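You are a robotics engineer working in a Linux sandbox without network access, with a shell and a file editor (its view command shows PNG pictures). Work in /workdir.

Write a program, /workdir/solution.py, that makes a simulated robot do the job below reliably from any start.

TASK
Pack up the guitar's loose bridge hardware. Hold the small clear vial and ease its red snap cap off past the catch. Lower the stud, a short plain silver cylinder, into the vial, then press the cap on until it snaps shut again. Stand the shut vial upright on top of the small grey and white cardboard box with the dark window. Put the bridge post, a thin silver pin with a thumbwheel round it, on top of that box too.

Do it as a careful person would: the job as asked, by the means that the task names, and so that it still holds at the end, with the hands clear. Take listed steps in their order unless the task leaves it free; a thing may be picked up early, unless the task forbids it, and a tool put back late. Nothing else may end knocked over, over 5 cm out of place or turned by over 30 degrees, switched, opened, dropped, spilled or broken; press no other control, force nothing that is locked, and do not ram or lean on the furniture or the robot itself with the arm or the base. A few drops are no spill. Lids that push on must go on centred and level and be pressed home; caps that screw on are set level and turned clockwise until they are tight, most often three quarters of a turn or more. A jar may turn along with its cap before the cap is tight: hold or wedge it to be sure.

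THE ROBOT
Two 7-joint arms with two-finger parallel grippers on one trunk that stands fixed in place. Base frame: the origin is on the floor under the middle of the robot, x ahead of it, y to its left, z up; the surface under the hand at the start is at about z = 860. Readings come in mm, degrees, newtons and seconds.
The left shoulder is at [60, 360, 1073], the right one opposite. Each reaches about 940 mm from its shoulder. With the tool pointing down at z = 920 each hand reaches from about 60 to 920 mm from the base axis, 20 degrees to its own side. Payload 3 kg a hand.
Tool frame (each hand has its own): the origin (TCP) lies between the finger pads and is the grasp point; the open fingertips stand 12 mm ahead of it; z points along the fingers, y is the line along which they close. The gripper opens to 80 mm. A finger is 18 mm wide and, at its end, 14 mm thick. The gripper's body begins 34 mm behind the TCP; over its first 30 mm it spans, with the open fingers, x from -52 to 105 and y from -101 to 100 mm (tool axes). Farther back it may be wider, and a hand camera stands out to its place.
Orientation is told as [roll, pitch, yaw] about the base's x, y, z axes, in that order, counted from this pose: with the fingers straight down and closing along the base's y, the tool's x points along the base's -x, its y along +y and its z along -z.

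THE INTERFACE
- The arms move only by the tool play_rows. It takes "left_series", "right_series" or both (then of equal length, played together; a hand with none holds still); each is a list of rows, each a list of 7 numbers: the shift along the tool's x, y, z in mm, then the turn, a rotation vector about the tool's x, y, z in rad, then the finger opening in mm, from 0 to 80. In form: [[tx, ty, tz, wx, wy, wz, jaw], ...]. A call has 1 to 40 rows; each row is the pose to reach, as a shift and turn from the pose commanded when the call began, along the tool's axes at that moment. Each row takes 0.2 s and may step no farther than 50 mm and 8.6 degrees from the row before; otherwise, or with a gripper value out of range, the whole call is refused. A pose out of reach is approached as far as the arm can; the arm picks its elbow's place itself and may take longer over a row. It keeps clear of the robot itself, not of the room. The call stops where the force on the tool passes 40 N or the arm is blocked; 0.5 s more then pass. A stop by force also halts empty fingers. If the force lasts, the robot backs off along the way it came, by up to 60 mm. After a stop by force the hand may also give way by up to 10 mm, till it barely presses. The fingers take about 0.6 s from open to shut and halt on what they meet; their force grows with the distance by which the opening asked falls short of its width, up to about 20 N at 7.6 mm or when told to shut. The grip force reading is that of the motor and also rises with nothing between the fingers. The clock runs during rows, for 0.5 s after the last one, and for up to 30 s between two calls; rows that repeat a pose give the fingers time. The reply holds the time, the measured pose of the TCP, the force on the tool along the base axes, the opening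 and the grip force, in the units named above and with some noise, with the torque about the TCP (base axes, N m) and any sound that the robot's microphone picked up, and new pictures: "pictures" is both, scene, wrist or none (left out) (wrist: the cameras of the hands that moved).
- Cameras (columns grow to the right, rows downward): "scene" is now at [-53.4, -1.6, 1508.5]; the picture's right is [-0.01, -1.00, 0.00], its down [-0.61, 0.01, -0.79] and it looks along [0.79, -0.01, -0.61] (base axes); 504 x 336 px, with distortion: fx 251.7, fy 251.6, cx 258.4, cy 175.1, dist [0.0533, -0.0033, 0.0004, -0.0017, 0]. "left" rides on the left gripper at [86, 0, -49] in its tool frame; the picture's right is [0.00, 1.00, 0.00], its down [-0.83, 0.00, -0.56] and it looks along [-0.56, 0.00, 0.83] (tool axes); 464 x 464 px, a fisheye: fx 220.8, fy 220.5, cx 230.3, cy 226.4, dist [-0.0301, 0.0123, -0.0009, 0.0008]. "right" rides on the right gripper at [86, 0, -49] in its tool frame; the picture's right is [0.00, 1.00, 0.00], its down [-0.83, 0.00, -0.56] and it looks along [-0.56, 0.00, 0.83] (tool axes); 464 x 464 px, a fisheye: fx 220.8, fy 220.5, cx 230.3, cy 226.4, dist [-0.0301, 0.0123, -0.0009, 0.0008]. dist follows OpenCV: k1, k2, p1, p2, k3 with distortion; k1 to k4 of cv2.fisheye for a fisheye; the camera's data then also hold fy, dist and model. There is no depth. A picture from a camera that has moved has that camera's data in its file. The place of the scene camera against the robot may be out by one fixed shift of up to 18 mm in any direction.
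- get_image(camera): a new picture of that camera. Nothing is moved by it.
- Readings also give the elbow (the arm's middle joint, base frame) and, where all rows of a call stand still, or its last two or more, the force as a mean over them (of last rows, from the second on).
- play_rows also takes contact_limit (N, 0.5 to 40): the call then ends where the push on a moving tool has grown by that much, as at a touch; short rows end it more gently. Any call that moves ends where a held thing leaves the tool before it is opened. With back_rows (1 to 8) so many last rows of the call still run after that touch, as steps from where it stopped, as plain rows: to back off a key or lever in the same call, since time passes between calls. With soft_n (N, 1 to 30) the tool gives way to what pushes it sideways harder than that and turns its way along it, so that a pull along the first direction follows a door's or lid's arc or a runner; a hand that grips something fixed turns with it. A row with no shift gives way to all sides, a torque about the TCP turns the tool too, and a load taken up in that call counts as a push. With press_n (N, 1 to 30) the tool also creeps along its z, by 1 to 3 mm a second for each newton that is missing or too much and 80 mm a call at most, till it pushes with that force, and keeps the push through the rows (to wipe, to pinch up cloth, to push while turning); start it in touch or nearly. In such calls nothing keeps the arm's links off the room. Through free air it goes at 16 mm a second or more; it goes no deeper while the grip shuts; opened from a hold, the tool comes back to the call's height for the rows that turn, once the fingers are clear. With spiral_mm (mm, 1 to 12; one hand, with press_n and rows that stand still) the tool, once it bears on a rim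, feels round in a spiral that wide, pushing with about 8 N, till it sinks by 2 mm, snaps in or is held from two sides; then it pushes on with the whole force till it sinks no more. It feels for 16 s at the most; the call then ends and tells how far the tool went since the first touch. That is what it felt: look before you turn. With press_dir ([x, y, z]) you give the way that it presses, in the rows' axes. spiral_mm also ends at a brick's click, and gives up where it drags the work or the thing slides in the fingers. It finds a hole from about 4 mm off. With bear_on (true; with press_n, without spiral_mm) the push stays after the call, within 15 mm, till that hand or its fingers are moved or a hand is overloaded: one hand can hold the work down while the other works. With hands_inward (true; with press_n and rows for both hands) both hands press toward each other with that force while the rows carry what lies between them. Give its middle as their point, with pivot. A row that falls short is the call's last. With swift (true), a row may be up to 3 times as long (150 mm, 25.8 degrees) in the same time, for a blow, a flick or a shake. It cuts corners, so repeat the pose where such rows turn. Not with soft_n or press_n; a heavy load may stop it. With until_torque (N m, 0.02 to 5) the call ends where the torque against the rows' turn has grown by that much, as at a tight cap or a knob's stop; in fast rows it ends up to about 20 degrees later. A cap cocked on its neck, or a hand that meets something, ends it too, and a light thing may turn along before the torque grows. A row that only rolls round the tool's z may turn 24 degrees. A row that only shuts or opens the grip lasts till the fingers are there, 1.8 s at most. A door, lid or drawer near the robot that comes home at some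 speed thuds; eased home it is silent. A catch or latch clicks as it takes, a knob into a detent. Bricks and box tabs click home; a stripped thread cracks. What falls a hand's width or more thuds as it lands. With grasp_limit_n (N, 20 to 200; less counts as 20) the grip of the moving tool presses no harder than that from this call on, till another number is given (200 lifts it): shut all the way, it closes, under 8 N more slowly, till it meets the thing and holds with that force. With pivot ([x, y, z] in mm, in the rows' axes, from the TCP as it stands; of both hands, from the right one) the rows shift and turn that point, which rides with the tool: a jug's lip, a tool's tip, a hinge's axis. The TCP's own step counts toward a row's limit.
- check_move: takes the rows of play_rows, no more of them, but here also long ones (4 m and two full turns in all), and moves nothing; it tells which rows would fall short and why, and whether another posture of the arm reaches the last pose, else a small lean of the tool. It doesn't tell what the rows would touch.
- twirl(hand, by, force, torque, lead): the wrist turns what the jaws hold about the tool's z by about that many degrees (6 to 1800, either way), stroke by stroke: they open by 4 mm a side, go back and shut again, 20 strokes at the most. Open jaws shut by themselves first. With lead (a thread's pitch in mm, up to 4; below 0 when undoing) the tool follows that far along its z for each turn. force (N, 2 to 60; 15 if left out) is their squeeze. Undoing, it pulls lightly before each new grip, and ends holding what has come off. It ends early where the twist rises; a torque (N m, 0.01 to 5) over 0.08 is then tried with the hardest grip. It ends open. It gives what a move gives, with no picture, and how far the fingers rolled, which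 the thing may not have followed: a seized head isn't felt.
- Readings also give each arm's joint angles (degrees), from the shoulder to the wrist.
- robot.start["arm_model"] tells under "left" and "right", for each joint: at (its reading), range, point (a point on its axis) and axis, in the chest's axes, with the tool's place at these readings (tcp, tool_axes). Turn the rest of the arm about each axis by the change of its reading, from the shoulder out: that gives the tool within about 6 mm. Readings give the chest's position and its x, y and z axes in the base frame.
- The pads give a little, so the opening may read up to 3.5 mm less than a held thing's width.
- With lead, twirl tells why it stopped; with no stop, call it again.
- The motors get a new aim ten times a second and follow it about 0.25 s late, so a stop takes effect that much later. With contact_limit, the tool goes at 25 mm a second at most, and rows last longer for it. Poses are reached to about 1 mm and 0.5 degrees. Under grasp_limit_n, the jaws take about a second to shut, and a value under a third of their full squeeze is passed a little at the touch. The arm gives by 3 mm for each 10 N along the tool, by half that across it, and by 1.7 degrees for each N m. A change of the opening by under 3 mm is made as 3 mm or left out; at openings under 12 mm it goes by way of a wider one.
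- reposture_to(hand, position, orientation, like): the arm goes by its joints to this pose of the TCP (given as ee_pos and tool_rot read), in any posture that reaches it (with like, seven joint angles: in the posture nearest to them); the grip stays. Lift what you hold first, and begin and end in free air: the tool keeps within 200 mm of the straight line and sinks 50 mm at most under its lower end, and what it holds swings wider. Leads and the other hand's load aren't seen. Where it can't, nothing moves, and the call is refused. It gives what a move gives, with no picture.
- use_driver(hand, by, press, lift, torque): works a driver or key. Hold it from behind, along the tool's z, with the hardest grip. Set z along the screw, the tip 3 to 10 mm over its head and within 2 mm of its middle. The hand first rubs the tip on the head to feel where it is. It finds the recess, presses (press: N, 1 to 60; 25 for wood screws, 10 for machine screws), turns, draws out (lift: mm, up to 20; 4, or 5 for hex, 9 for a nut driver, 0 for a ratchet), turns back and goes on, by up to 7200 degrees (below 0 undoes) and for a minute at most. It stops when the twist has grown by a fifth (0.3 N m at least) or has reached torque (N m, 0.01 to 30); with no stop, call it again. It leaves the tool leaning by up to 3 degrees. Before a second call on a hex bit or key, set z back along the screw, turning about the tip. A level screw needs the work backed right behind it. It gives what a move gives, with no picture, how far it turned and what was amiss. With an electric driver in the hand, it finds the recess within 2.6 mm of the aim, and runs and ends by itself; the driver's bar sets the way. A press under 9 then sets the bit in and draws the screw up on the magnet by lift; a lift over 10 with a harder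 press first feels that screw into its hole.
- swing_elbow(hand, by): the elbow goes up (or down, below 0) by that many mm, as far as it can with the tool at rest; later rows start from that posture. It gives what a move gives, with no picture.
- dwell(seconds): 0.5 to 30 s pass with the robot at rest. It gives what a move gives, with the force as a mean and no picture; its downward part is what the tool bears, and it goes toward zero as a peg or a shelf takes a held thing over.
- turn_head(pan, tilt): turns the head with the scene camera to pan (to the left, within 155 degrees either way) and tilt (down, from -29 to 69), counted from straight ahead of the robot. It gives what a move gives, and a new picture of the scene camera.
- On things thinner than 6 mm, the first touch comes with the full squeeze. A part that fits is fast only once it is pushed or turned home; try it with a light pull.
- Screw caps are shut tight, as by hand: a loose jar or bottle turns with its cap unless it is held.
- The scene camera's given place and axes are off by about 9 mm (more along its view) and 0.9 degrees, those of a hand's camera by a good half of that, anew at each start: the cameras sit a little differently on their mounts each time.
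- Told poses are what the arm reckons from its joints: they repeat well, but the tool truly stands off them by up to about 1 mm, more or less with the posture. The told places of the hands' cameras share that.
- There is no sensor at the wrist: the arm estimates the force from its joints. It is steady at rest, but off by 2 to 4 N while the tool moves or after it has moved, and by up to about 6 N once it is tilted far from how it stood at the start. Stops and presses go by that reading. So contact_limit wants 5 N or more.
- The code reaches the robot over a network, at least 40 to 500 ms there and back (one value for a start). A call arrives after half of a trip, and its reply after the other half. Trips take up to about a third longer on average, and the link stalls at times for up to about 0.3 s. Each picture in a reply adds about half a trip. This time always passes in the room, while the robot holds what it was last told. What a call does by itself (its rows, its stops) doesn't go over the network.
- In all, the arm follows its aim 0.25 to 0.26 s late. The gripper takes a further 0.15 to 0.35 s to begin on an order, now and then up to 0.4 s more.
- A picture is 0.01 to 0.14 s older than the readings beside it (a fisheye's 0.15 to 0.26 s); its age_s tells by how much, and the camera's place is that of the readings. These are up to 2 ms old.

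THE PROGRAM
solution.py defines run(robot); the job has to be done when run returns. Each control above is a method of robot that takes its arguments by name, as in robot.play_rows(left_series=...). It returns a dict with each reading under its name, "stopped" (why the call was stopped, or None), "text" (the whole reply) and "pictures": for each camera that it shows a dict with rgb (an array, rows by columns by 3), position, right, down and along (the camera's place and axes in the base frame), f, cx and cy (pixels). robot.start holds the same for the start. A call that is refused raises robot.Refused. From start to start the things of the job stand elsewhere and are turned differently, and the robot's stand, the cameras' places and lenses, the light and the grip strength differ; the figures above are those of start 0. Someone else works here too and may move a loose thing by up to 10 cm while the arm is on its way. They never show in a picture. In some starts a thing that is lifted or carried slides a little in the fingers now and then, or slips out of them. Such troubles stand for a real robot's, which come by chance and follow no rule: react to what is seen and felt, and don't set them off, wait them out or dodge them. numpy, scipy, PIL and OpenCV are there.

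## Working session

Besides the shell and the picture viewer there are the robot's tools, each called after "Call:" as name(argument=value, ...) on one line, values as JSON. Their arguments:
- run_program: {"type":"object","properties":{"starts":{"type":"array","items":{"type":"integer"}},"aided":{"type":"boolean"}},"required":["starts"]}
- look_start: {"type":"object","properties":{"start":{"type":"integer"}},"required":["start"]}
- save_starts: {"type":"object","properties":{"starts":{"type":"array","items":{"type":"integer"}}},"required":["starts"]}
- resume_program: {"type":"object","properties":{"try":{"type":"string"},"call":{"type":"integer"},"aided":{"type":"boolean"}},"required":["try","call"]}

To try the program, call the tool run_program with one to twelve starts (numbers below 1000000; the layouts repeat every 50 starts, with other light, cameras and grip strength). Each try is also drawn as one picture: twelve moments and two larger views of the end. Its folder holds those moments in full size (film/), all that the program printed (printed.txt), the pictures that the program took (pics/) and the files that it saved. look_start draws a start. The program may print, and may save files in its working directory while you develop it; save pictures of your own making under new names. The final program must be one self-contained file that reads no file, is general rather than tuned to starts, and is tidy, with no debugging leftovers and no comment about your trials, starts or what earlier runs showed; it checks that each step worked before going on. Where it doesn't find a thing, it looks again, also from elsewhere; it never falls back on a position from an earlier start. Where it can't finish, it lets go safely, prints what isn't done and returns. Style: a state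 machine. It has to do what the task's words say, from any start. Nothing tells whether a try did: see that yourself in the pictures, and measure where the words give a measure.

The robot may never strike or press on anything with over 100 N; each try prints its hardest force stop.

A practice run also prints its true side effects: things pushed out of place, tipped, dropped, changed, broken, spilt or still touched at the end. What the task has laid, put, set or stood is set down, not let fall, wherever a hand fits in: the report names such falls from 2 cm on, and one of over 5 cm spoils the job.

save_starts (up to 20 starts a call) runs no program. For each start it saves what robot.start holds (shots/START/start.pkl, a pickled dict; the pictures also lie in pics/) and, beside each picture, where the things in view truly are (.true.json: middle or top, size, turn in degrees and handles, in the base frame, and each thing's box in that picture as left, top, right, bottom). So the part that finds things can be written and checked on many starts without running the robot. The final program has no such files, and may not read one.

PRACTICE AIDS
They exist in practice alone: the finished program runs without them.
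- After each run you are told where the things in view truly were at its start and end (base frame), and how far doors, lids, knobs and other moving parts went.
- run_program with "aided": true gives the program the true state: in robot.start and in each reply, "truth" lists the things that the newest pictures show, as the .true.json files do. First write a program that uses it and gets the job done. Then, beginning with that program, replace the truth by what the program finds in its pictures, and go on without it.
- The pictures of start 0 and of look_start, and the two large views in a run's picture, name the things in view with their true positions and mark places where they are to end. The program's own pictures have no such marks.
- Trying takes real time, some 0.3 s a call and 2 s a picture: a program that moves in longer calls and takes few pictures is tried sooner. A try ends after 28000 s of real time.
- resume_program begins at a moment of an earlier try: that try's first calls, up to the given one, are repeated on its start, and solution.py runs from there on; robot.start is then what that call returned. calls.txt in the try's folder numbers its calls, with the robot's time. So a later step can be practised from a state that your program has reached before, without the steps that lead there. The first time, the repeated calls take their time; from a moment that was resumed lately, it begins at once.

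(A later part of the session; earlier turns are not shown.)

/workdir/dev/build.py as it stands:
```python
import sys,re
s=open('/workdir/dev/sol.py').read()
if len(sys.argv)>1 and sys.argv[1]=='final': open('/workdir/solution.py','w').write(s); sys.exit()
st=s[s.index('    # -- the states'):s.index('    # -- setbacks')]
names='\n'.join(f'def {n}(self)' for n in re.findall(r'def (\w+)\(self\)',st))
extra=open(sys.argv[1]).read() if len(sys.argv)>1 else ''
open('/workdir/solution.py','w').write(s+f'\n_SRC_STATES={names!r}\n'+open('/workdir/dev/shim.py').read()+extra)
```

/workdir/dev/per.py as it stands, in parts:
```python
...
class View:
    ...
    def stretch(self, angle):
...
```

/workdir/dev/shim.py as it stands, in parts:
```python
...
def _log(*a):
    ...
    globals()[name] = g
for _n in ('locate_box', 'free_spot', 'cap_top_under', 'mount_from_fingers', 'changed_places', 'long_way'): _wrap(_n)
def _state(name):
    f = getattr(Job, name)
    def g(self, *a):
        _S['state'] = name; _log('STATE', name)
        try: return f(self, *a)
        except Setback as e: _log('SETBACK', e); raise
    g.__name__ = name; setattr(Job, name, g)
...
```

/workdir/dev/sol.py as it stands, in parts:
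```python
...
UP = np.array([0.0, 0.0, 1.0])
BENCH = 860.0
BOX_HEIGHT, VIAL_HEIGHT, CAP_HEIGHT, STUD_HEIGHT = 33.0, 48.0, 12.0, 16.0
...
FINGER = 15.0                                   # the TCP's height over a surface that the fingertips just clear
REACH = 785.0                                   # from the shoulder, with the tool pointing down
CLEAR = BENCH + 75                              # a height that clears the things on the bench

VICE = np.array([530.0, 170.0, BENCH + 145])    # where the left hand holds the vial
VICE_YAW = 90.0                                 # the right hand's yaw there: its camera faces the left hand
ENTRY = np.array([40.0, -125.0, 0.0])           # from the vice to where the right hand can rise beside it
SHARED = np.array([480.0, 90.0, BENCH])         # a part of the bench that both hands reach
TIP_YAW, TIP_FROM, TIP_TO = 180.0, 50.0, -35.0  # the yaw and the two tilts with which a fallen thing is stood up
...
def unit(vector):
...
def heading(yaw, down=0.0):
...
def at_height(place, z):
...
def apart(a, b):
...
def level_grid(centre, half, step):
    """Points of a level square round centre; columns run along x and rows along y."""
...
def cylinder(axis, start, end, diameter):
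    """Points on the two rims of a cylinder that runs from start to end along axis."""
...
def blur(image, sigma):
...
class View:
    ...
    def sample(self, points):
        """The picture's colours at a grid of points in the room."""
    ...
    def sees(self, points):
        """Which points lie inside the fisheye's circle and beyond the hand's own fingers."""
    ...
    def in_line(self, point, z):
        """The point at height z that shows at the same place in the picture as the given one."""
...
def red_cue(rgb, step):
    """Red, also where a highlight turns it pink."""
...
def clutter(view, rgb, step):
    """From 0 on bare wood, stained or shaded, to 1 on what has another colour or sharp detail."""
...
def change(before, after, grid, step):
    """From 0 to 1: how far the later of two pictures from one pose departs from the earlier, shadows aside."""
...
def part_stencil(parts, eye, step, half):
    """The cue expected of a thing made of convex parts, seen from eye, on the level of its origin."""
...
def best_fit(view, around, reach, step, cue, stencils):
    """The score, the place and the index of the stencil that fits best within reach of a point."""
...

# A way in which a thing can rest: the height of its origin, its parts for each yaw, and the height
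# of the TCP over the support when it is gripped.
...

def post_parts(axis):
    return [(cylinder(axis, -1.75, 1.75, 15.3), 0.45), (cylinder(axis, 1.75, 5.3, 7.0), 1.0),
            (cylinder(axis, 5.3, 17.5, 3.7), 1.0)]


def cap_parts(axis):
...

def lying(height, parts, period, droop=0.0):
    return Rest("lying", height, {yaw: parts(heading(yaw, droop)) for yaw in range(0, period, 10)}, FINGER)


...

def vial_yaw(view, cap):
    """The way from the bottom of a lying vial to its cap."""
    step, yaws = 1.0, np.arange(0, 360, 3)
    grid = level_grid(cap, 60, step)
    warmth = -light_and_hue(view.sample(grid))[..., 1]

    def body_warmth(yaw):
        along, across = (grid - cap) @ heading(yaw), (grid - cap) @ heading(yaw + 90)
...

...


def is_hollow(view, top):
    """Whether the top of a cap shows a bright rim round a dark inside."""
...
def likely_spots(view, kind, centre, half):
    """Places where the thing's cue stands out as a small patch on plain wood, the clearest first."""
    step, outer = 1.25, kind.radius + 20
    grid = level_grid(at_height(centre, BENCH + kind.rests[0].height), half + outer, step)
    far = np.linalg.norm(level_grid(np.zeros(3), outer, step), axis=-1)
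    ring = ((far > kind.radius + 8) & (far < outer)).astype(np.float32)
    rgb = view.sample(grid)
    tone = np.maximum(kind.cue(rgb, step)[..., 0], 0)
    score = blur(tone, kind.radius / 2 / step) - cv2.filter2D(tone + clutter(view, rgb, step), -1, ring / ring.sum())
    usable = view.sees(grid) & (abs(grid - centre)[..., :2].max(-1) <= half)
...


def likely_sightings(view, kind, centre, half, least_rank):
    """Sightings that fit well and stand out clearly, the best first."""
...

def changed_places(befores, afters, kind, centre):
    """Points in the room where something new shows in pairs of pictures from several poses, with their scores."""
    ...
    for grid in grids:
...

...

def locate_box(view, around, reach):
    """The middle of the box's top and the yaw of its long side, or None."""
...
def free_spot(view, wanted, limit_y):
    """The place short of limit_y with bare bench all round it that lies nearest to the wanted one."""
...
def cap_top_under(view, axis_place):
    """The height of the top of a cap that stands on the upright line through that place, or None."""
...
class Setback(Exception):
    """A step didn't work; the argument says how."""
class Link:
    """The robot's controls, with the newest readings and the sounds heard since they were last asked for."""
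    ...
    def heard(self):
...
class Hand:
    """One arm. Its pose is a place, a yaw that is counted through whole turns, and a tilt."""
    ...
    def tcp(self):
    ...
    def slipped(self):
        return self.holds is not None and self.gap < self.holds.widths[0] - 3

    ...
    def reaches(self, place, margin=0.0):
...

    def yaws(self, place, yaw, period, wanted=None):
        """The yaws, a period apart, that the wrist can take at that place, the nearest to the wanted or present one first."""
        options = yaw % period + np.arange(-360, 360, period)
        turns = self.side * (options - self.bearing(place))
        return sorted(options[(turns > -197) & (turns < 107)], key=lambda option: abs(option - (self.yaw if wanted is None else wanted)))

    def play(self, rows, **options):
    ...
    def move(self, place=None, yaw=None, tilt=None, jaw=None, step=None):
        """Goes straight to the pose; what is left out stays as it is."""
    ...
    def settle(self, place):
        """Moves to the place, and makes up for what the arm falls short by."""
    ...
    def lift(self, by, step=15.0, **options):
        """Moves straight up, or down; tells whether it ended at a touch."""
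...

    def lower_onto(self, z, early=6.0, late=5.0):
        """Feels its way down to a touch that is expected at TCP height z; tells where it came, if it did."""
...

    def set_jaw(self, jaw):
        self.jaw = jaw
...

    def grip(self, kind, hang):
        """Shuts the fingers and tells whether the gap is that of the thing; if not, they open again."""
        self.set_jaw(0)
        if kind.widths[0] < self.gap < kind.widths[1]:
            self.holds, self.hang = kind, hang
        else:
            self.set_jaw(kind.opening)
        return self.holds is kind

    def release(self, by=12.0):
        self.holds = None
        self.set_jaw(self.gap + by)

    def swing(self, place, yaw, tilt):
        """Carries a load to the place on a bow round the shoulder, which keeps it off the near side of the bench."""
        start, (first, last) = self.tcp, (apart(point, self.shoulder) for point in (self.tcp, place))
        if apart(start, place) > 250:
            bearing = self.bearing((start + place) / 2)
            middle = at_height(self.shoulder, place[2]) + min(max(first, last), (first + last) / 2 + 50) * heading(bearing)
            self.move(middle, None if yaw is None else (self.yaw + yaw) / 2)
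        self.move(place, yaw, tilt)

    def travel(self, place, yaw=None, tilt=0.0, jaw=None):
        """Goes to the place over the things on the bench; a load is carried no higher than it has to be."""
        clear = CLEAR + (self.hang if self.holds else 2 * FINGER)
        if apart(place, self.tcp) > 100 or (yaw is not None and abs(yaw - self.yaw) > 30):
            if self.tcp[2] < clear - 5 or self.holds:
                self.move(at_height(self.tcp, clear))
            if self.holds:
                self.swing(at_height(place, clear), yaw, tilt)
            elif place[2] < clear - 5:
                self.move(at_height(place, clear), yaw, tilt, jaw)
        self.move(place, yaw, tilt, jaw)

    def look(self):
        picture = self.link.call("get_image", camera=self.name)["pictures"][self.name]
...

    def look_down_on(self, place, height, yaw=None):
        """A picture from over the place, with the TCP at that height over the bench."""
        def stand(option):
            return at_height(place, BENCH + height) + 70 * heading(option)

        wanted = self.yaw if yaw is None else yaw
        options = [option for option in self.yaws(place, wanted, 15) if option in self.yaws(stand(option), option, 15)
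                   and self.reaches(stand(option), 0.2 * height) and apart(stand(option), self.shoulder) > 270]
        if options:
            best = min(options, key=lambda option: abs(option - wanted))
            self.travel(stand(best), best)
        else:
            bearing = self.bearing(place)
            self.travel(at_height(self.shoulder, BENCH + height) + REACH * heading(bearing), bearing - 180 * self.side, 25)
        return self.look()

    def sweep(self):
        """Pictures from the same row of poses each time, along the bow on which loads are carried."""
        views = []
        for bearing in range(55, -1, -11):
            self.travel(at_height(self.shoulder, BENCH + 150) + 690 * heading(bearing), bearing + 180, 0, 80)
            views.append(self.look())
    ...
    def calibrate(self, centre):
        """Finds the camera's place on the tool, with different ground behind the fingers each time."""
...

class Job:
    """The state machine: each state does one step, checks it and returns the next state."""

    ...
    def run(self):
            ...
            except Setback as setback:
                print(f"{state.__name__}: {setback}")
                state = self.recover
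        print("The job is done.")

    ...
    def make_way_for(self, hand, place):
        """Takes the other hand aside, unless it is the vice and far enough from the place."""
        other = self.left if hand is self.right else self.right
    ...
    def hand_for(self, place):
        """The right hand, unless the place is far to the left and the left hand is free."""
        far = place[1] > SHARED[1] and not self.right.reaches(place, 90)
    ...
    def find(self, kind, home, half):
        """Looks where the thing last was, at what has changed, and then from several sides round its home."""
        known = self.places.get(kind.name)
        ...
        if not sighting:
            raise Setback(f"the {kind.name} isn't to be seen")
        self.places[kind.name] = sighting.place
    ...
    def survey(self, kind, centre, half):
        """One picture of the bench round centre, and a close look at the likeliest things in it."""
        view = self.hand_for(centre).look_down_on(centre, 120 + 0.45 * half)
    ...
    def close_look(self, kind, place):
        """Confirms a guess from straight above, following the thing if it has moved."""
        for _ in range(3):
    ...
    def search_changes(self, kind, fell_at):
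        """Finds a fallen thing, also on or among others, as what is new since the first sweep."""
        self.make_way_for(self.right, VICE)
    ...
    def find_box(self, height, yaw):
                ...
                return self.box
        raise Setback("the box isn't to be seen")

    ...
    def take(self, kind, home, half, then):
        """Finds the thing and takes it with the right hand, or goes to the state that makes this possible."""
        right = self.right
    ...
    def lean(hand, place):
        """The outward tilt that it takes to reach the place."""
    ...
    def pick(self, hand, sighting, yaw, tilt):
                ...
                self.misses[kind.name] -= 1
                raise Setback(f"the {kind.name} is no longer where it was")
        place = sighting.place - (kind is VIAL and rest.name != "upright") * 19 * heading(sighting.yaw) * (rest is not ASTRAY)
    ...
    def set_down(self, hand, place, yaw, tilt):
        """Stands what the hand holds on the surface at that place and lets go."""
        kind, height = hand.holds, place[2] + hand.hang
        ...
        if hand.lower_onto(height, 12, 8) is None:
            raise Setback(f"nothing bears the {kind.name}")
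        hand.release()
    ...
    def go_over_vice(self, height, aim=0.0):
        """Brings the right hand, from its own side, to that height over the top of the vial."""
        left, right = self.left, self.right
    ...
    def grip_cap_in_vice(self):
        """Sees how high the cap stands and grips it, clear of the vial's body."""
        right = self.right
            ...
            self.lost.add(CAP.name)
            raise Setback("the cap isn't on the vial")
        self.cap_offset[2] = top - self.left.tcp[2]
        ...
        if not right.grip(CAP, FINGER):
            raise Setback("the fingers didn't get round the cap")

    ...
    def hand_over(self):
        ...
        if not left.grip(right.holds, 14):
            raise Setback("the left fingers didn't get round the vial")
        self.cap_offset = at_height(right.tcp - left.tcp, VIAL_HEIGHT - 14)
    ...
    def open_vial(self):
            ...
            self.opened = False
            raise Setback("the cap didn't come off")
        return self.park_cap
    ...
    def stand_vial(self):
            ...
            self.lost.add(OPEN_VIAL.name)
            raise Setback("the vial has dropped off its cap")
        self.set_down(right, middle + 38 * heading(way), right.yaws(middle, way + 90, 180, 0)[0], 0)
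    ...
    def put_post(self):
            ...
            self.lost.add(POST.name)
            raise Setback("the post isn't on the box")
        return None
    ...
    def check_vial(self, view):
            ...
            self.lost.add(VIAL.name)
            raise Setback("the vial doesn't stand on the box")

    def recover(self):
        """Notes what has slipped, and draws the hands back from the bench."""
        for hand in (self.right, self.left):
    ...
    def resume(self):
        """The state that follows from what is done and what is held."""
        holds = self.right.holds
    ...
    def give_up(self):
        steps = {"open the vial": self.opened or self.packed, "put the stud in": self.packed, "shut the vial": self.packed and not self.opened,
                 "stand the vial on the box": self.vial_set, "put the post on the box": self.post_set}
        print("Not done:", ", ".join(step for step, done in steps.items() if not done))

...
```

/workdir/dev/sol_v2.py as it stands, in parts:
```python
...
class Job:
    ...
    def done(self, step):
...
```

```bash
cd /workdir; grep -E '^    #(14[0-9]|34[5-9]|35[0-9]|36[0-9]) ' runs/014_start2/log.txt | cut -c1-170
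```

```text
    #140 t199 r n28 [469.6 107.4 964.7] [   0.2   50.3 -179.7] F [ 0.3 -0.7  1.7] gap 31.6 J7 -60.5  
    #141 t200 r n3 [468.  107.  910.1] [   0.2   49.8 -179.9] F [-0.6 -1.2  3.5] gap 31.6 J7 -53.1  
    #143 t202 r n3 [480.1 105.8 896.4] [   0.1   49.8 -179.9] F [-1.1  0.5  2.6] gap 31.6 J7 -51.8  
    #144 t203 r n2 [479.8 107.  897.6] [   0.2   49.8 -179.8] F [-0.5  0.2  2.1] gap 31.6 J7 -52.1  
    #145 t204 r n2 [480.2 105.9 896.4] [ -0.6  49.7 179.6] F [-0.9  0.8  2.9] gap 31.6 J7 -51.2  
    #146 t205 r n4 [480.2 105.7 879.4] [ -0.6  49.7 179.5] F [-0.7 -1.3  3.9] gap 31.6 J7 -48.7 cl 
    #147 t207 r n7 [480.2 106.1 874.7] [ -0.5  49.7 179.6] F [ 0.  -1.5  5.9] gap 31.9 J7 -48.1 cl 
    #148 t208 r n3 [480.  105.5 874.6] [ -0.3  49.7 179.8] F [ 0.1 -1.2  2.5] gap 20.2 J7 -48.3  stops so far: 1, the hardest at 40 N | stopped in row 1 (right hand): the
    #149 t210 r n7 [479.7 104.9 964.6] [ -0.3  49.6 179.7] F [0.3 0.1 1.6] gap 0.0 J7 -61.7  stops so far: 1, the hardest at 40 N
    #345 t532 r n31 [612.2 -90.7 964.7] [   0.1    0.1 -145.8] F [ 0.6  0.1 -0.1] gap 34.0 J7 -169.4  stops so far: 1, the hardest at 40 N
    #346 t533 r n3 [610.9 -90.4 909.4] [   0.1    0.1 -145.9] F [ 0.5 -2.1  0.7] gap 34.0 J7 -166.3  stops so far: 1, the hardest at 40 N
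    #348 t534 r n2 [617.4 -86.3 897.5] [   0.1    0.1 -145.9] F [ 0.4 -1.8  1.6] gap 34.0 J7 -165.6  stops so far: 1, the hardest at 40 N
    #349 t535 r n2 [618.5 -87.1 896.8] [   0.1    0.1 -145.9] F [ 0.3 -0.5  2.4] gap 34.0 J7 -165.7  stops so far: 1, the hardest at 40 N
    #350 t536 r n2 [617.9 -87.1 897.3] [  -0.4   -0.1 -145.8] F [ 0.6 -0.6  1.8] gap 34.0 J7 -166.1  stops so far: 1, the hardest at 40 N
    #351 t538 r n4 [618.  -86.6 883.9] [  -0.2   -0.1 -145.9] F [ 1.1 -0.5  2. ] gap 34.0 J7 -165.3 cl stops so far: 1, the hardest at 40 N | stopped in row 4 (right hand
    #352 t539 r n1 [618.2 -86.6 886.2] [  -0.3    0.  -145.8] F [ 0.6 -0.7  0.9] gap 34.0 J7 -165.5  stops so far: 1, the hardest at 40 N
    #353 t540 r n6 [618.2 -87.5 965.3] [  -0.3    0.  -145.8] F [-1.3 -0.4 -0.5] gap 34.0 J7 -169.7  stops so far: 1, the hardest at 40 N
    #354 t542 r n4 [ 561.4 -123.1 1038.7] [   0.    -0.2 -145.8] F [ 0.4 -0.2  1.3] gap 34.0 J7 -182.1  stops so far: 1, the hardest at 40 N
    #356 t544 r n4 [ 564.  -124.2  953.6] [  -0.3    0.1 -145.8] F [ 0.  -0.9  2.6] gap 34.0 J7 -173.4  stops so far: 1, the hardest at 40 N
    #358 t546 r n3 [ 593.  -105.8  929.8] [   0.4   -0.1 -145.9] F [-1.  -0.8  4.6] gap 34.0 J7 -168.6  stops so far: 2, the hardest at 40 N | stopped in row 3 (right han
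    #359 t547 r n3 [ 592.  -106.1  964.1] [   0.1   -0.5 -145.9] F [-0.1  0.1 -0.2] gap 34.0 J7 -171.1  stops so far: 2, the hardest at 40 N
    #360 t549 r n4 [ 564.1 -124.6 1038.9] [  -0.1    0.1 -145.8] F [ 1.  -0.6 -0.5] gap 34.0 J7 -182.5  stops so far: 2, the hardest at 40 N
    #362 t551 r n4 [ 563.3 -124.4  953.4] [  -0.1    0.1 -145.9] F [-0.7 -2.   0.7] gap 34.0 J7 -173.5  stops so far: 2, the hardest at 40 N
    #364 t553 r n2 [ 563.3 -123.9  964.7] [  -0.1    0.1 -145.9] F [1.1 0.  0.7] gap 34.0 J7 -174.6  stops so far: 2, the hardest at 40 N
    #365 t556 r n14 [615.1 -78.1 965.4] [  0.3   0.2 124.2] F [ 0.4 -1.   1.2] gap 34.0 J7 -84.7  stops so far: 2, the hardest at 40 N
    #366 t558 r n3 [615.7 -77.3 910.3] [ -0.2  -0.1 123.9] F [-0.3  1.   2.5] gap 34.0 J7 -82.1  stops so far: 2, the hardest at 40 N
    #368 t559 r n2 [617.6 -80.5 896.9] [ -0.2  -0.1 123.9] F [1.2 1.4 1.4] gap 34.0 J7 -81.8  stops so far: 2, the hardest at 40 N
    #369 t560 r n2 [616.7 -81.  896.9] [ -0.2  -0.1 123.9] F [1.6 1.5 1.7] gap 34.0 J7 -81.8  stops so far: 2, the hardest at 40 N
```

```bash
cd /workdir/dev; cp sol.py sol_v3.py; cat > e1.py <<'EOF'
s=open('sol.py').read()
def rep(a,b,n=1):
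    global s
    assert s.count(a)>=1,a
    assert n==0 or s.count(a)==n,(a,s.count(a))
    s=s.replace(a,b)
def between(a,b,new):
    global s
    i=s.index(a); j=s.index(b,i); s=s[:i]+new+s[j:]

rep('''CLEAR = BENCH + 75                              # a height that clears the things on the bench
''','''CLEAR = BENCH + 75                              # a height that clears the things on the bench
HOVER = CLEAR + 23                              # the height at which an empty hand passes over them
''')

between('# A way in which a thing can rest','def post_parts','''# A way in which a thing can rest: the heights over the support of its origin, of its top and of the TCP
# that grips it, and its parts for each yaw.
Rest = namedtuple("Rest", "name height top grip shapes")
# least is the score from which a close look counts as the thing.
Kind = namedtuple("Kind", "name cue width length least rests")
# sure tells that the thing was made out on the bare bench, rather than on or among others.
Sighting = namedtuple("Sighting", "kind rest place yaw score view sure")
Grasp = namedtuple("Grasp", "yaw tilt shift opening")


''')
between('def lying(height','def vial_yaw','''def lying(height, top, parts, period, droop=0.0):
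    return Rest("lying", height, top, FINGER, {yaw: parts(heading(yaw, droop)) for yaw in range(0, period, 10)})


def upright(height, top, grip, parts):
    return Rest("upright", height, top, grip, {0: parts})


VIAL = Kind("vial", red_cue, 24, VIAL_HEIGHT, 0.45, [
    upright(VIAL_HEIGHT - 6, VIAL_HEIGHT, VIAL_HEIGHT + 1, cap_parts(UP)), lying(12, 22, cap_parts, 180)])
OPEN_VIAL = Kind("open vial", metal_cue, 23, 36, 0.4, [
    upright(18, 36, 40, tube_parts(UP)), lying(11.5, 21, tube_parts, 180)])
CAP = Kind("cap", red_cue, 24, CAP_HEIGHT, 0.45, [
    upright(6, CAP_HEIGHT, FINGER, cap_parts(UP)), lying(12, 22, cap_parts, 180)])
STUD = Kind("stud", metal_cue, 14, STUD_HEIGHT, 0.38, [
    upright(STUD_HEIGHT, STUD_HEIGHT, FINGER + 4, stud_top_parts()), lying(7, 14, stud_parts, 180)])
POST = Kind("post", metal_cue, 15, 19, 0.33, [
    lying(7.9, 12, post_parts, 360, 18), upright(1.75, 8, FINGER, post_parts(UP))])
UPTURNED = CAP.rests[0]._replace(name="upturned")


def identify(view, kind, near, reach=10.0, rests=None, top=None):
    """How and where the thing rests if it is what shows near that point: on the bench, or with its top that high."""
    sightings = []
    for rest in rests or kind.rests:
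        around = view.in_line(near, (BENCH if top is None else top - rest.top) + rest.height)
        yaws, step = list(rest.shapes), 0.5
        half = 1.3 * max(np.linalg.norm(points, axis=1).max() for points, _ in rest.shapes[yaws[0]]) + 6
        stencils = [part_stencil(rest.shapes[yaw], view.eye - around, step, half) for yaw in yaws]
        score, place, index = best_fit(view, around, reach, step, kind.cue, stencils)
        sightings.append(Sighting(kind, rest, place, yaws[index], score, view, top is None))
    best = max(sightings, key=lambda sighting: sighting.score)
    if kind is VIAL and best.rest.name == "lying":
        return best._replace(yaw=vial_yaw(view, best.place))
    if kind is CAP and best.rest.name == "upright" and is_hollow(view, best.place + 6 * UP):
        return best._replace(rest=UPTURNED)
    return best


''')
rep('''def lying(height''','''def stud_top_parts():
    return [(cylinder(UP, -0.5, 0, 13.6), 1.0), (cylinder(UP, -STUD_HEIGHT, 0, 13.6), 0.25)]


def tube_parts(axis):
    return [(cylinder(axis, -18, 18, 23), 1.0)]


def lying(height''')
rep('kind.radius + 20','kind.width / 2 + 20'); rep('kind.radius + 8','kind.width / 2 + 8'); rep('kind.radius / 2 / step','kind.width / 4 / step',2)

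between('def changed_places','def locate_box','''def changed_places(befores, afters, kind):
    """Points in the room where something new shows in pairs of pictures from several poses, with their scores."""
    step, layers = 2.0, []
    grids = [level_grid([620, 0, z], 460, step)[:, 80:-60] for z in np.arange(BENCH + 8, CLEAR + 15, 5)]
    for grid in grids:
        total, weights = 0, 0.3
        for before, after in zip(befores, afters):
            weight = after.sees(grid) * unit(after.eye - grid)[..., 2] ** 4
            rgb = after.sample(grid)
            marked = red_cue(rgb, step)[..., 0] if kind.cue is red_cue else clutter(after, rgb, step)
            total, weights = total + weight * marked * change(before, after, grid, step), weights + weight
        layers.append(blur(total / weights, kind.width / 4 / step))
    score, level = np.max(layers, 0), np.argmax(layers, 0)
    peaks = np.argwhere((score == cv2.dilate(score, np.ones((19, 19)))) & (score > 0.12))
    return [(score[row, column], grids[level[row, column]][row, column]) for row, column in peaks]


def changed_way(befores, afters, place, start, end):
    """The yaw along which most has changed between those two distances from the place."""
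    grid = level_grid(place, end + 15, 1.0)
    changed = sum(change(before, after, grid, 1.0) * unit(after.eye - place)[2] ** 4
                  for before, after in zip(befores, afters) if after.sees(place))

    def share(yaw):
        along, across = (grid - place) @ heading(yaw), (grid - place) @ heading(yaw + 90)
        return np.mean(changed * ((along > start) & (along < end) & (abs(across) < end / 4)))

    return max(range(0, 360, 5), key=share)


def middle_of(sighting):
    """The point over which the thing is gripped."""
    lying_vial = sighting.kind is VIAL and sighting.rest.name == "lying"
    return sighting.place - 19 * lying_vial * heading(sighting.yaw)


def crowding(sighting, grasps):
    """For each grasp, how much other than bare bench lies under the fingers and, counting less, under the hand."""
    step, centre = 1.5, middle_of(sighting) - sighting.rest.height * UP
    grid = level_grid(centre, 120, step)
    taken = clutter(sighting.view, sighting.view.sample(grid), step) * sighting.view.sees(grid)
    costs = []
    for grasp in grasps:
        along = (grid - centre) @ heading(grasp.yaw) - grasp.shift
        across = abs((grid - centre) @ heading(grasp.yaw + 90))
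        fingers = (abs(along) < 12) & (abs(across - grasp.opening / 2 - 8) < 10)
        costs.append(taken[fingers].mean() + 0.2 * taken[(along < 50) & (along > -105) & (across < 100)].mean())
    return np.array(costs)


''')

# ---- Hand
rep('''self.holds is not None and self.gap < self.holds.widths[0] - 3''','''self.holds is not None and self.gap < min(self.holds.width, self.holds.length) - 6''')
rep('''    def yaws(self, place, yaw, period, wanted=None):
        """The yaws, a period apart, that the wrist can take at that place, the nearest to the wanted or present one first."""
        options = yaw % period + np.arange(-360, 360, period)
        turns = self.side * (options - self.bearing(place))
        return sorted(options[(turns > -197) & (turns < 107)], key=lambda option: abs(option - (self.yaw if wanted is None else wanted)))
''','''    def lean(self, place):
        """The outward tilt that it takes to reach the place."""
        return float(np.clip((apart(place, self.shoulder) - REACH) / 4, 0, 40))

    def yaws(self, place, yaw, period, wanted=None):
        """The yaws, a period apart, that the wrist can take there, the nearest to the wanted or present one first."""
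        options = yaw % period + np.arange(-360, 360, period)
        turns = self.side * (options - self.bearing(place))
        wanted = self.yaw if wanted is None else wanted
        return sorted(options[(turns > -197) & (turns < 107)], key=lambda option: abs(option - wanted))
''')
between('    def lower_onto','    def set_jaw','''    def sink_to(self, z, step=5.0, limit=7.0):
        """Feels its way down to that height; tells the height of a touch, if there was one, and backs off from it."""
        if self.tcp[2] < z + 1 or not self.lift(z - self.tcp[2], step, contact_limit=limit):
            return None
        height = self.tcp[2]
        self.lift(1.8, 2)
        return height

    def lower_onto(self, z, early, late):
        """Sinks to a touch that is expected at height z, slowly over the last stretch."""
        return self.sink_to(z + early) or self.sink_to(z - late, 1, 5)

''')
between('    def grip(self','    def release','''    def grip(self, kind, hang):
        """Shuts the fingers and tells whether the gap is that of the thing; if not, they open again."""
        opening = self.jaw
        self.set_jaw(0)
        if min(kind.width, kind.length) - 4 < self.gap < min(math.hypot(kind.width, kind.length) + 2, opening - 3):
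            self.holds, self.hang = kind, hang
        else:
            self.set_jaw(opening)
        return self.holds is kind

''')
between('    def swing(self','    def look(self)','''    def swing(self, place, yaw, tilt):
        """Carries a load to the place on a bow round the shoulder, which keeps it off the near side of the bench."""
        if apart(self.tcp, place) > 250:
            near, far = sorted(apart(point, self.shoulder) for point in (self.tcp, place))
            out = min(far, (near + far) / 2 + 50) * heading(self.bearing((self.tcp + place) / 2))
            self.move(at_height(self.shoulder, place[2]) + out, (self.yaw + yaw) / 2)
        self.move(place, yaw, tilt)

    def travel(self, place, yaw, tilt=0.0, jaw=None):
        """Goes to the place or, where that is among the things on the bench, to just over them."""
        clear = CLEAR + self.hang if self.holds else HOVER
        goal = at_height(place, max(place[2], clear))
        far = self.holds and apart(place, self.tcp) > 100
        if self.tcp[2] < clear - 3 or far:
            self.move(at_height(self.tcp, clear))
        if far:
            self.swing(at_height(place, clear), yaw, tilt)
        if not far or goal[2] > clear:
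            self.move(goal, yaw, tilt, jaw)

''')
between('    def look_down_on','    def sweep','''    def look_down_on(self, place, height, yaw=None):
        """A picture from over the place, with the TCP at that height over the bench."""
        def stand(option):
            return at_height(place, BENCH + height) + 70 * heading(option)

        def fits(option):
            there = stand(option)
            return (option in self.yaws(there, option, 15) and self.reaches(there, 0.2 * height)
                    and apart(there, self.shoulder) > 270)

        wanted = self.yaw if yaw is None else yaw
        best = next(filter(fits, self.yaws(place, wanted, 15, wanted)), None)
        if best is not None:
            self.travel(stand(best), best)
        else:
            bearing = self.bearing(place)
            farthest = at_height(self.shoulder, BENCH + height) + REACH * heading(bearing)
            self.travel(farthest, bearing - 180 * self.side, 25)
        return self.look()

''')
s=s[:s.index('class Job:')]+open('job.py').read()
open('sol.py','w').write(s)
EOF
cat > job.py <<'EOF'
class Job:
    """The state machine: each state does one step, checks it and returns the next state."""

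    SETBACKS = 10               # in a row, with nothing gripped in between
    VISITS = 25                 # of any one state
    AIMS = (0.0, 2.5, -2.5)     # tried in turn over the vial, along the line on which no finger centres it

    def __init__(self, robot):
        self.link = Link(robot)
        self.left, self.right = Hand(self.link, "left"), Hand(self.link, "right")
        self.opened = self.packed = self.vial_set = self.post_set = False
        self.places = {}        # where each thing was last seen, put down or lost
        self.lost = set()       # the things that have fallen and not been gripped since
        self.failed = []        # the grasps that have failed since the last good one
        self.setbacks = 0       # how many there have been since then
        self.misses = Counter()  # how often the stud and the cap have missed the vial
        self.baseline = None    # a sweep from before anything was moved
        self.box = None         # the middle of its top and its yaw
        self.cap_offset = None  # while the vial is in the vice: the top of its cap, from the left hand's TCP
        self.empty_vial = None  # the left hand's picture of it
        self.sighting = None    # of the thing that is being taken
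        self.carrier = None     # the hand that is bringing it to the shared spot
        self.turn = 0.0         # that hand's yaw less the thing's

    def run(self):
        state, visits = self.prepare, Counter()
        while state:
            visits[state.__name__] += 1
            if self.setbacks > self.SETBACKS or (visits[state.__name__] > self.VISITS and state != self.recover):
                return self.give_up()
            try:
                state = state()
            except Setback as setback:
                print(f"{state.__name__}: {setback}")
                self.setbacks += 1
                state = self.recover
        print("The job is done.")

    # -- finding

    def make_way_for(self, hand, place):
        """Takes the other hand aside, unless it is the vice and far enough from the place."""
        other = self.left if hand is self.right else self.right
        aside = np.array([440, 600 * other.side, BENCH + 220])
        if other is self.left and self.cap_offset is not None:
            if apart(other.tcp, place) < 330 and apart(other.tcp, VICE) < 200:
                other.move(VICE + [0, 330, 0])
        elif apart(other.tcp, aside) > 20:
            other.travel(aside, 0.0)

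    def hand_for(self, place):
        """The right hand, unless the place is far to the left and the left hand is free."""
        far = place[1] > SHARED[1] and not self.right.reaches(place, 90)
        hand = self.left if far and self.cap_offset is None else self.right
        self.make_way_for(hand, place)
        return hand

    def lose(self, kind, near):
        self.places[kind.name] = at_height(near, BENCH)
        self.lost.add(kind.name)

    def find(self, kind, home, half):
        """Looks where the thing last was, at what has changed, and then from several sides round its home."""
        known = self.places.get(kind.name)
        sighting = known is not None and kind.name not in self.lost and self.close_look(kind, known)
        if known is not None:
            sighting = sighting or self.search_changes(kind, known) or self.survey(kind, known, half)
        for centre in [home, home + [90, 90, 0], home - [0, 130, 0], SHARED + [60, 220, 0]]:
            sighting = sighting or self.survey(kind, centre, half)
        if not sighting:
            raise Setback(f"the {kind.name} isn't to be seen")
        self.places[kind.name] = sighting.place
        return sighting

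    def survey(self, kind, centre, half):
        """One picture of the bench round centre, and a close look at the likeliest things in it."""
        view = self.hand_for(centre).look_down_on(centre, 120 + 0.45 * half)
        for guess in likely_sightings(view, kind, centre, half, 0.6)[:2]:
            sighting = self.close_look(kind, guess.place)
            if sighting:
                return sighting
        return None

    def close_look(self, kind, place):
        """Confirms a guess from straight above, following the thing if it has moved."""
        for _ in range(3):
            hand = self.hand_for(place)
            if not hand.reaches(place, -130):
                return None
            view = hand.look_down_on(place, 98 + 15 * (kind is VIAL))
            found = [s for s in likely_sightings(view, kind, place, 120, kind.least + 0.5) if s.score > kind.least]
            if not found:
                return None
            if apart(found[0].place, place) < 30:
                return found[0]
            place = found[0].place
        return None

    def search_changes(self, kind, fell_at):
        """Finds a fallen thing, also on or among others, as what is new since the first sweep."""
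        self.make_way_for(self.right, VICE)
        pairs = self.baseline, self.right.sweep()
        others = [place for name, place in self.places.items() if name != kind.name and name not in self.lost]
        changes = [(score - apart(place, fell_at) / 2500, place) for score, place in changed_places(*pairs, kind)
                   if all(apart(place, other) > 20 for other in others)]
        if not changes:
            return None
        place = max(changes, key=lambda pair: pair[0])[1]
        view = self.hand_for(place).look_down_on(place, place[2] - BENCH + 85)
        sighting = identify(view, kind, place, 6)
        on_bench = abs(place[2] - BENCH - sighting.rest.top) < 8
        if on_bench and sighting.score > kind.least and is_alone(sighting):
            return sighting
        sighting = identify(view, kind, place, 4, top=place[2])
        if kind is VIAL:
            return sighting._replace(yaw=changed_way(*pairs, sighting.place, 12, 42) + 180)
        if sighting.score < 0.7 * kind.least:
            return sighting._replace(place=at_height(place, sighting.place[2]))
        return sighting

    def find_box(self, height, yaw):
        """Notes where the box is, and returns the picture that shows it."""
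        right = self.right
        centre = self.box[0] if self.box else at_height(right.shoulder + [660, 110], BENCH)
        for shift, rise in ((0, 0), (0, 50), (120, 50), (-120, 50)):
            over = centre + shift * heading(90)
            view = right.look_down_on(over, height + rise, yaw)
            box = locate_box(view, over, 250)
            if box:
                self.box = box[0], box[1] % 180 - 180
                return view
        raise Setback("the box isn't to be seen")

    # -- handling

    def take(self, kind, home, half, then):
        """Finds the thing and takes it with the right hand, or goes to the state that makes this possible."""
        right = self.right
        sighting = self.sighting = self.find(kind, home, half)
        rest, place = sighting.rest, sighting.place
        if not sighting.sure or self.hand_for(place) is self.left or right.lean(place) > 14:
            return self.bring_round
        if rest.name != "upright" and kind is not POST:
            askew = rest is not UPTURNED and (sighting.yaw - TIP_YAW + 15) % (360 if kind is VIAL else 180) > 30
            return self.bring_round if askew or apart(place, SHARED) > 80 else self.tip_up
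        self.pick(right, sighting, self.grasps(right, sighting))
        return then

    def grasps(self, hand, sighting):
        """Ways to take a thing: first those with room for the fingers, across it and unlike the ones that failed."""
        kind, place, lies = sighting.kind, sighting.place, sighting.rest.name == "lying"
        outward, tilt = hand.bearing(place) - 188 * hand.side, hand.lean(place)
        wanted = outward if tilt or kind is STUD else sighting.yaw + 180 if lies else hand.yaw
        grasps, costs = [], []
        for yaw in hand.yaws(place, sighting.yaw if lies else wanted, 15):
            across, along = abs(heading(yaw - sighting.yaw if lies else 0)[:2])
            off = abs(yaw - wanted) if tilt else abs((yaw - wanted + 180) % 360 - 180)
            for shift, play in ((0, 19), (0, 10), (4, 10), (-4, 10)):
                grasps.append(Grasp(yaw, tilt, shift, across * kind.width + along * kind.length + play))
                costs.append(0.15 * along + across * along + 0.1 * (play < 19) + 0.01 * abs(shift)
                             + off / 2000 + (tilt > 0) * (off / 60) ** 4)
        costs = costs + crowding(sighting, grasps)
        for _ in range(5):
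            likeness = [sum(alike(grasp, other) for other in self.failed) for grasp in grasps]
            yield grasps[np.argmin(costs + np.array(likeness))]

    def pick(self, hand, sighting, grasps):
        """Tries grasps till the fingers get down round the thing, and grips it."""
        for grasp in grasps:
            self.failed.append(grasp)
            if self.straddle(hand, sighting, grasp):
                if not hand.grip(sighting.kind, sighting.rest.grip):
                    break
                self.failed, self.setbacks = [], 0
                return self.lost.discard(sighting.kind.name)
        raise Setback(f"the fingers didn't get round the {sighting.kind.name}")

    def straddle(self, hand, sighting, grasp):
        """Looks once more from just above the thing and feels its way down; tells whether it got low enough."""
        kind, rest = sighting.kind, sighting.rest
        grip = sighting.place[2] - rest.height + rest.grip
        from_above = sighting.sure and rest.name == "lying" and not grasp.tilt
        over = at_height(sighting.place, grip + 35) + (70 if from_above else 0) * heading(grasp.yaw)
        hand.travel(over, grasp.yaw, grasp.tilt, grasp.opening)
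        if not from_above and hand.sink_to(over[2]):
            return False
        if sighting.sure:
            sighting = identify(hand.look(), kind, sighting.place, 8, [rest])
            if sighting.score < 0.8 * kind.least:
                self.failed.pop()
                raise Setback(f"the {kind.name} is no longer where it was")
        place = middle_of(sighting) + grasp.shift * heading(grasp.yaw)
        hand.settle(at_height(place, hand.tcp[2]))
        slack = 0 if sighting.sure else 6
        touch = hand.lower_onto(grip, 4 + slack, slack or 5 * (grasp.tilt > 20))
        return touch is None or touch < grip + 5 + slack

    def set_down(self, hand, place, yaw, tilt):
        """Stands what the hand holds on the surface at that place and lets go."""
        kind, height = hand.holds, place[2] + hand.hang
        hand.travel(at_height(place, height + 25), yaw, tilt)
        if hand.lower_onto(height, 12, 10) is None:
            raise Setback(f"nothing bears the {kind.name}")
        hand.release()
        self.places[kind.name] = place
        hand.lift(max(hand.hang, 30))

    @property
    def cap_top(self):
        return self.left.tcp + self.cap_offset

    def go_over_vice(self, height, aim=0.0):
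        """Brings the right hand, from its own side, to that height over the top of the vial."""
        left, right = self.left, self.right
        if apart(right.tcp, self.cap_top) > 30:
            right.travel(VICE + self.cap_offset + ENTRY + height * UP, VICE_YAW, right.tilt if right.holds else 0)
            if apart(left.tcp, VICE) > 30:
                left.move(VICE, -90, -90)
            right.move(self.cap_top + height * UP)
        right.settle(self.cap_top + [0, aim, height])

    def leave_vice(self):
        if self.cap_offset is not None and apart(self.right.tcp, self.cap_top) < 100:
            self.right.move(at_height(self.right.tcp, self.cap_top[2] + 20))
            self.right.move(self.cap_top + ENTRY + 20 * UP)

    def grip_cap_in_vice(self):
        """Sees how high the cap stands and grips it, clear of the vial's body."""
        right = self.right
        if right.holds:
            right.release(20)
        self.go_over_vice(15)
        top = cap_top_under(right.look(), self.cap_top)
        if top is None:
            self.opened = True
            self.lose(CAP, VICE)
            raise Setback("the cap isn't on the vial")
        self.cap_offset[2] = top - self.left.tcp[2]
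        right.set_jaw(45)
        right.settle(self.cap_top + UP)
        if not right.grip(CAP, FINGER):
            raise Setback("the fingers didn't get round the cap")

    def leave_vial_to_right(self, kind):
        left, right = self.left, self.right
        right.holds, right.hang, self.cap_offset = kind, kind.rests[0].grip, None
        left.release(25)
        left.move(left.tcp + [0, 130, 0])
        left.move(left.tcp + [0, 80, 70], 0, 0)

    def aim_for(self, kind):
        return self.AIMS[self.misses[kind.name] % len(self.AIMS)]

    def missed_vial(self, kind):
        """Backs off; once every aim has been tried, the thing is to be put down and taken afresh."""
        self.right.lift(15)
        self.misses[kind.name] += 1
        if not self.aim_for(kind):
            self.carrier, self.turn = self.right, 0.0
        return Setback(f"the {kind.name} missed the vial")

    def stud_is_in(self):
        return stud_shows(self.empty_vial, self.left.look(), self.cap_offset - (VIAL_HEIGHT - 2) * UP)

    def check_vial(self, view):
        top = self.places[VIAL.name] + VIAL_HEIGHT * UP
        if identify(view, VIAL, top - 6 * UP, 10, VIAL.rests[:1], top[2]).score < VIAL.least:
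            self.vial_set = False
            self.lose(VIAL, top)
            raise Setback("the vial doesn't stand on the box")

    # -- the states

    def prepare(self):
        self.left.calibrate(np.array([520, 300, BENCH + 220]))
        self.make_way_for(self.right, SHARED)
        self.right.calibrate(np.array([520, -100, BENCH + 220]))
        self.baseline = self.right.sweep()
        self.find_box(220, 190)
        return self.take_vial

    def take_vial(self):
        then = self.stand_vial if self.packed and not self.opened else self.hand_over
        return self.take(OPEN_VIAL if self.opened else VIAL, SHARED, 260, then)

    def hand_over(self):
        left, right = self.left, self.right
        below = right.hang - 14
        right.travel(at_height(VICE, BENCH), VICE_YAW)
        left.move(VICE + [0, 230, 50], -90, -90, 50)
        right.move(VICE + below * UP)
        left.move(VICE + [0, 60, 0])
        left.settle(right.tcp - below * UP)
        if not left.grip(right.holds, 14):
            raise Setback("the left fingers didn't get round the vial")
        self.cap_offset = at_height(right.tcp - left.tcp, VIAL_HEIGHT - 14)
        self.places.pop(right.holds.name)
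        right.release(20)
        return self.resume()

    def open_vial(self):
        self.grip_cap_in_vice()
        self.opened = True
        self.right.lift(16, 1.5)
        if self.right.push < -8:
            self.opened = False
            raise Setback("the cap didn't come off")
        return self.resume()

    def park_cap(self):
        self.leave_vice()
        spot = free_spot(self.right.look(), SHARED - [0, 60, 0], VICE[1] + ENTRY[1])
        self.set_down(self.right, spot, VICE_YAW, 0)
        return self.resume()

    def take_stud(self):
        self.leave_vice()
        return self.take(STUD, self.box[0], 200, self.insert_stud)

    def insert_stud(self):
        right = self.right
        self.go_over_vice(22, self.aim_for(STUD))
        self.empty_vial = self.left.look()
        seated = self.cap_top[2] - CAP_HEIGHT + FINGER - 3
        touch = right.lower_onto(seated, 12, 1)
        if touch is not None and touch > seated + 3:
            raise self.missed_vial(STUD)
        right.release(9)
        return self.check_stud

    def check_stud(self):
        self.go_over_vice(22)
        self.packed = self.stud_is_in()
        self.leave_vice()
        if not self.packed:
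            self.lose(STUD, VICE)
            raise Setback("the stud isn't in the vial")
        self.places.pop(STUD.name)
        self.lost.discard(STUD.name)
        return self.take_cap

    def take_cap(self):
        self.leave_vice()
        known = self.places[CAP.name]
        if CAP.name in self.lost or self.setbacks or apart(self.left.tcp, VICE) > 30:
            return self.take(CAP, SHARED, 260, self.shut_vial)
        parked = Sighting(CAP, CAP.rests[0], at_height(known, BENCH + 6), 0, 1, None, True)
        self.pick(self.right, parked, [Grasp(VICE_YAW, 0, 0, 44)])
        return self.shut_vial

    def shut_vial(self):
        right = self.right
        self.go_over_vice(14, self.aim_for(CAP))
        self.link.heard()
        free, sounds, travel = right.push, "", 0
        while "snap" not in sounds and right.push - free < 24 and travel < 32:
            step = 2 if travel else 6
            right.lift(-step, 1)
            sounds, travel = self.link.heard(), travel + step
        right.lift(max(right.push - free, 0) * 0.45, 2)
        if "snap" not in sounds:
            raise self.missed_vial(CAP)
        self.opened = False
        self.places.pop(CAP.name, None)
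        return self.take_back

    def take_back(self):
        self.grip_cap_in_vice()
        self.leave_vial_to_right(VIAL)
        return self.stand_vial

    def stand_vial(self):
        right = self.right
        self.link.heard()
        yaw = right.yaws(self.box[0], self.box[1] + 90, 180, 0)[0]
        self.find_box(150, yaw)
        middle, way = self.box
        if "pop" in self.link.heard():
            right.holds, right.hang, self.opened = CAP, FINGER, True
            self.lose(OPEN_VIAL, (VICE + middle) / 2)
            raise Setback("the vial has dropped off its cap")
        self.set_down(right, middle + 38 * heading(way), right.yaws(middle, way + 90, 180, 0)[0], 0)
        self.vial_set = True
        self.check_vial(right.look_down_on(middle, 170))
        return self.resume()

    def take_post(self):
        return self.take(POST, np.array([540, 290, BENCH]), 260, self.put_post)

    def put_post(self):
        right = self.right
        middle, way = self.box
        yaw = right.yaws(middle, way, 360)[0]
        right.travel(middle - 105 * heading(way), yaw, right.tilt)
        right.move(at_height(right.tcp, BENCH + 130))
        before = right.look()
        middle, way = self.box = locate_box(before, middle, 120) or self.box
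        way = way % 180 - 180
        place = middle - 35 * heading(way)
        self.set_down(right, place, yaw, right.tilt)
        right.travel(before.tcp, yaw, right.tilt)
        after = right.look()
        self.post_set = change(before, after, level_grid(place + 6 * UP, 20, 0.75), 0.75).mean() > 0.02
        self.check_vial(after)
        if not self.post_set:
            self.lose(POST, place)
            raise Setback("the post isn't on the box")
        return None

    def bring_round(self):
        """Takes up a thing that is out of the right hand's way, or lies badly, to bring it to the shared spot."""
        hand = self.hand_for(self.sighting.place)
        self.make_way_for(hand, SHARED)
        self.pick(hand, self.sighting, self.grasps(hand, self.sighting))
        self.carrier, self.turn = hand, hand.yaw - self.sighting.yaw
        return self.set_aside

    def set_aside(self):
        """Puts that thing down, turned so that it can be tipped up if it lies."""
        hand = self.carrier
        self.leave_vice()
        self.make_way_for(hand, SHARED)
        periods = (15,) if hand.holds is POST else (360, 180) if hand.holds is VIAL else (180,)
        yaw = next(yaw for period in periods for yaw in hand.yaws(SHARED, TIP_YAW + self.turn, period))
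        hand.travel(SHARED + 60 * heading(yaw), yaw, hand.tilt)
        self.set_down(hand, free_spot(hand.look(), SHARED, SHARED[1] + 60), yaw, hand.tilt)
        self.carrier = None
        return self.resume()

    def tip_up(self):
        """Gives a thing a quarter turn round the line along which the fingers close."""
        right, sighting = self.right, self.sighting
        kind = sighting.kind
        yaw = TIP_YAW if sighting.rest is UPTURNED else right.yaws(SHARED, sighting.yaw, 180, TIP_YAW)[0]
        self.pick(right, sighting, [Grasp(yaw, TIP_FROM, 0, kind.width + 19)])
        self.carrier, self.turn = right, 0.0
        right.hang = 30 if kind.length > 30 else 21
        place = at_height(right.tcp, BENCH)
        right.lift(35)
        right.move(tilt=TIP_TO)
        if right.lower_onto(BENCH + right.hang, 12, 10) is None:
            raise Setback(f"nothing bears the {kind.name}")
        right.release()
        right.lift(35)
        self.places[kind.name], self.carrier = place, None
        return self.resume()

    def recover(self):
        """Notes what has slipped, and draws the hands back from the bench."""
        state = None
        for hand in (self.right, self.left):
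            if hand.slipped:
                kind, hand.holds, self.carrier = hand.holds, None, None
                if hand is self.left and self.cap_offset is not None:
                    kind, self.cap_offset = OPEN_VIAL if self.opened else VIAL, None
                elif self.cap_offset is not None and apart(hand.tcp, self.cap_top) < 20:
                    state = self.open_vial if kind is CAP else self.empty_vial and self.check_stud
                self.lose(kind, hand.tcp)
                hand.set_jaw(kind.width + 20)
            if hand.tcp[2] < HOVER - 5:
                hand.lift(HOVER - hand.tcp[2])
        return state or self.resume()

    # -- setbacks

    def resume(self):
        """The state that follows from what is done and what is held."""
        holds = self.right.holds
        if not self.box:
            return self.prepare
        if self.carrier:
            return self.set_aside
        if self.vial_set:
            return None if self.post_set else self.put_post if holds else self.take_post
        if holds is CAP and self.opened and (self.cap_offset is None or not self.packed):
            return self.park_cap
        if self.cap_offset is None:
            if not holds:
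                return self.take_vial
            return self.stand_vial if self.packed and not self.opened else self.hand_over
        if not self.opened:
            return self.take_back if self.packed else self.open_vial
        if self.packed:
            return self.shut_vial if holds else self.take_cap
        return self.insert_stud if holds else self.take_stud

    def give_up(self):
        """Puts down what the hands hold, and tells what is left to do."""
        try:
            for hand in (self.right, self.left):
                if hand.holds and not hand.slipped and (hand is self.right or self.cap_offset is None):
                    self.carrier = hand
                    self.set_aside()
            if self.cap_offset is not None:
                kind = OPEN_VIAL if self.opened else VIAL
                self.go_over_vice(20)
                self.right.set_jaw(45)
                self.right.settle(self.cap_top + (kind.rests[0].grip - VIAL_HEIGHT) * UP)
                if self.right.grip(kind, 0):
                    self.leave_vial_to_right(kind)
                    self.carrier = self.right
                    self.set_aside()
        except Setback as setback:
            print(f"give_up: {setback}")
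        steps = {"open the vial": self.opened or self.packed,
                 "put the stud in": self.packed,
                 "shut the vial": self.packed and not self.opened,
                 "stand the vial on the box": self.vial_set,
                 "put the post on the box": self.post_set}
        print("Not done:", ", ".join(step for step, done in steps.items() if not done))


def run(robot):
    Job(robot).run()
EOF
python3 e1.py && python3 - <<'EOF'
s=open('/workdir/dev/sol.py').read()
s=s.replace('''def locate_box''','''def is_alone(sighting):
    """Whether there is bare bench all round the thing."""
    step, centre = 1.5, at_height(middle_of(sighting), BENCH)
    grid = level_grid(centre, 60, step)
    beyond = np.linalg.norm(grid - centre, axis=-1) - max(sighting.kind.width, sighting.kind.length) / 2
    return clutter(sighting.view, sighting.view.sample(grid), step)[(beyond > 8) & (beyond < 22)].mean() < 0.15


def alike(grasp, other):
    """From 0 to 1: how nearly two grasps put the fingers in the same places."""
    turn = math.sin(math.radians(grasp.yaw - other.yaw))
    shift = grasp.shift * heading(grasp.yaw) - other.shift * heading(other.yaw)
    return 0.5 * math.exp(-(turn / 0.35) ** 2 - (np.linalg.norm(shift) / 5) ** 2)


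def stud_shows(before, after, offset):
    """Whether something has come to lie at that offset from the TCP of the hand that took both pictures."""
    grid = level_grid(after.tcp + offset, 9, 0.5)
    return change(before, after, grid, 0.5).mean() > 0.1


def locate_box''',1)
open('/workdir/dev/sol.py','w').write(s)
t=open('/workdir/dev/shim.py').read()
t=t.replace("'changed_places', 'long_way'):","'changed_way', 'is_alone', 'stud_shows'):")
t=t.replace("def _state(name):",'''_cp = changed_places
def changed_places(*a):
    r = _cp(*a); _log('      changed', [(round(float(x), 2), p.round().astype(int).tolist()) for x, p in sorted(r, key=lambda q: -q[0])[:4]]); return r
_str = Job.straddle
def _str2(self, hand, s, g):
    r = _str(self, hand, s, g); _log('      straddle', s.kind.name, s.rest.name, 'sure' if s.sure else 'UNSURE', np.array(g), r, hand.tcp); return r
Job.straddle = _str2
def _state(name):''')
open('/workdir/dev/shim.py','w').write(t)
EOF
python3 -c "import sol" && python3 build.py; awk 'length>120{print FILENAME": "FNR}' sol.py
```

```text
sol.py: 428
```

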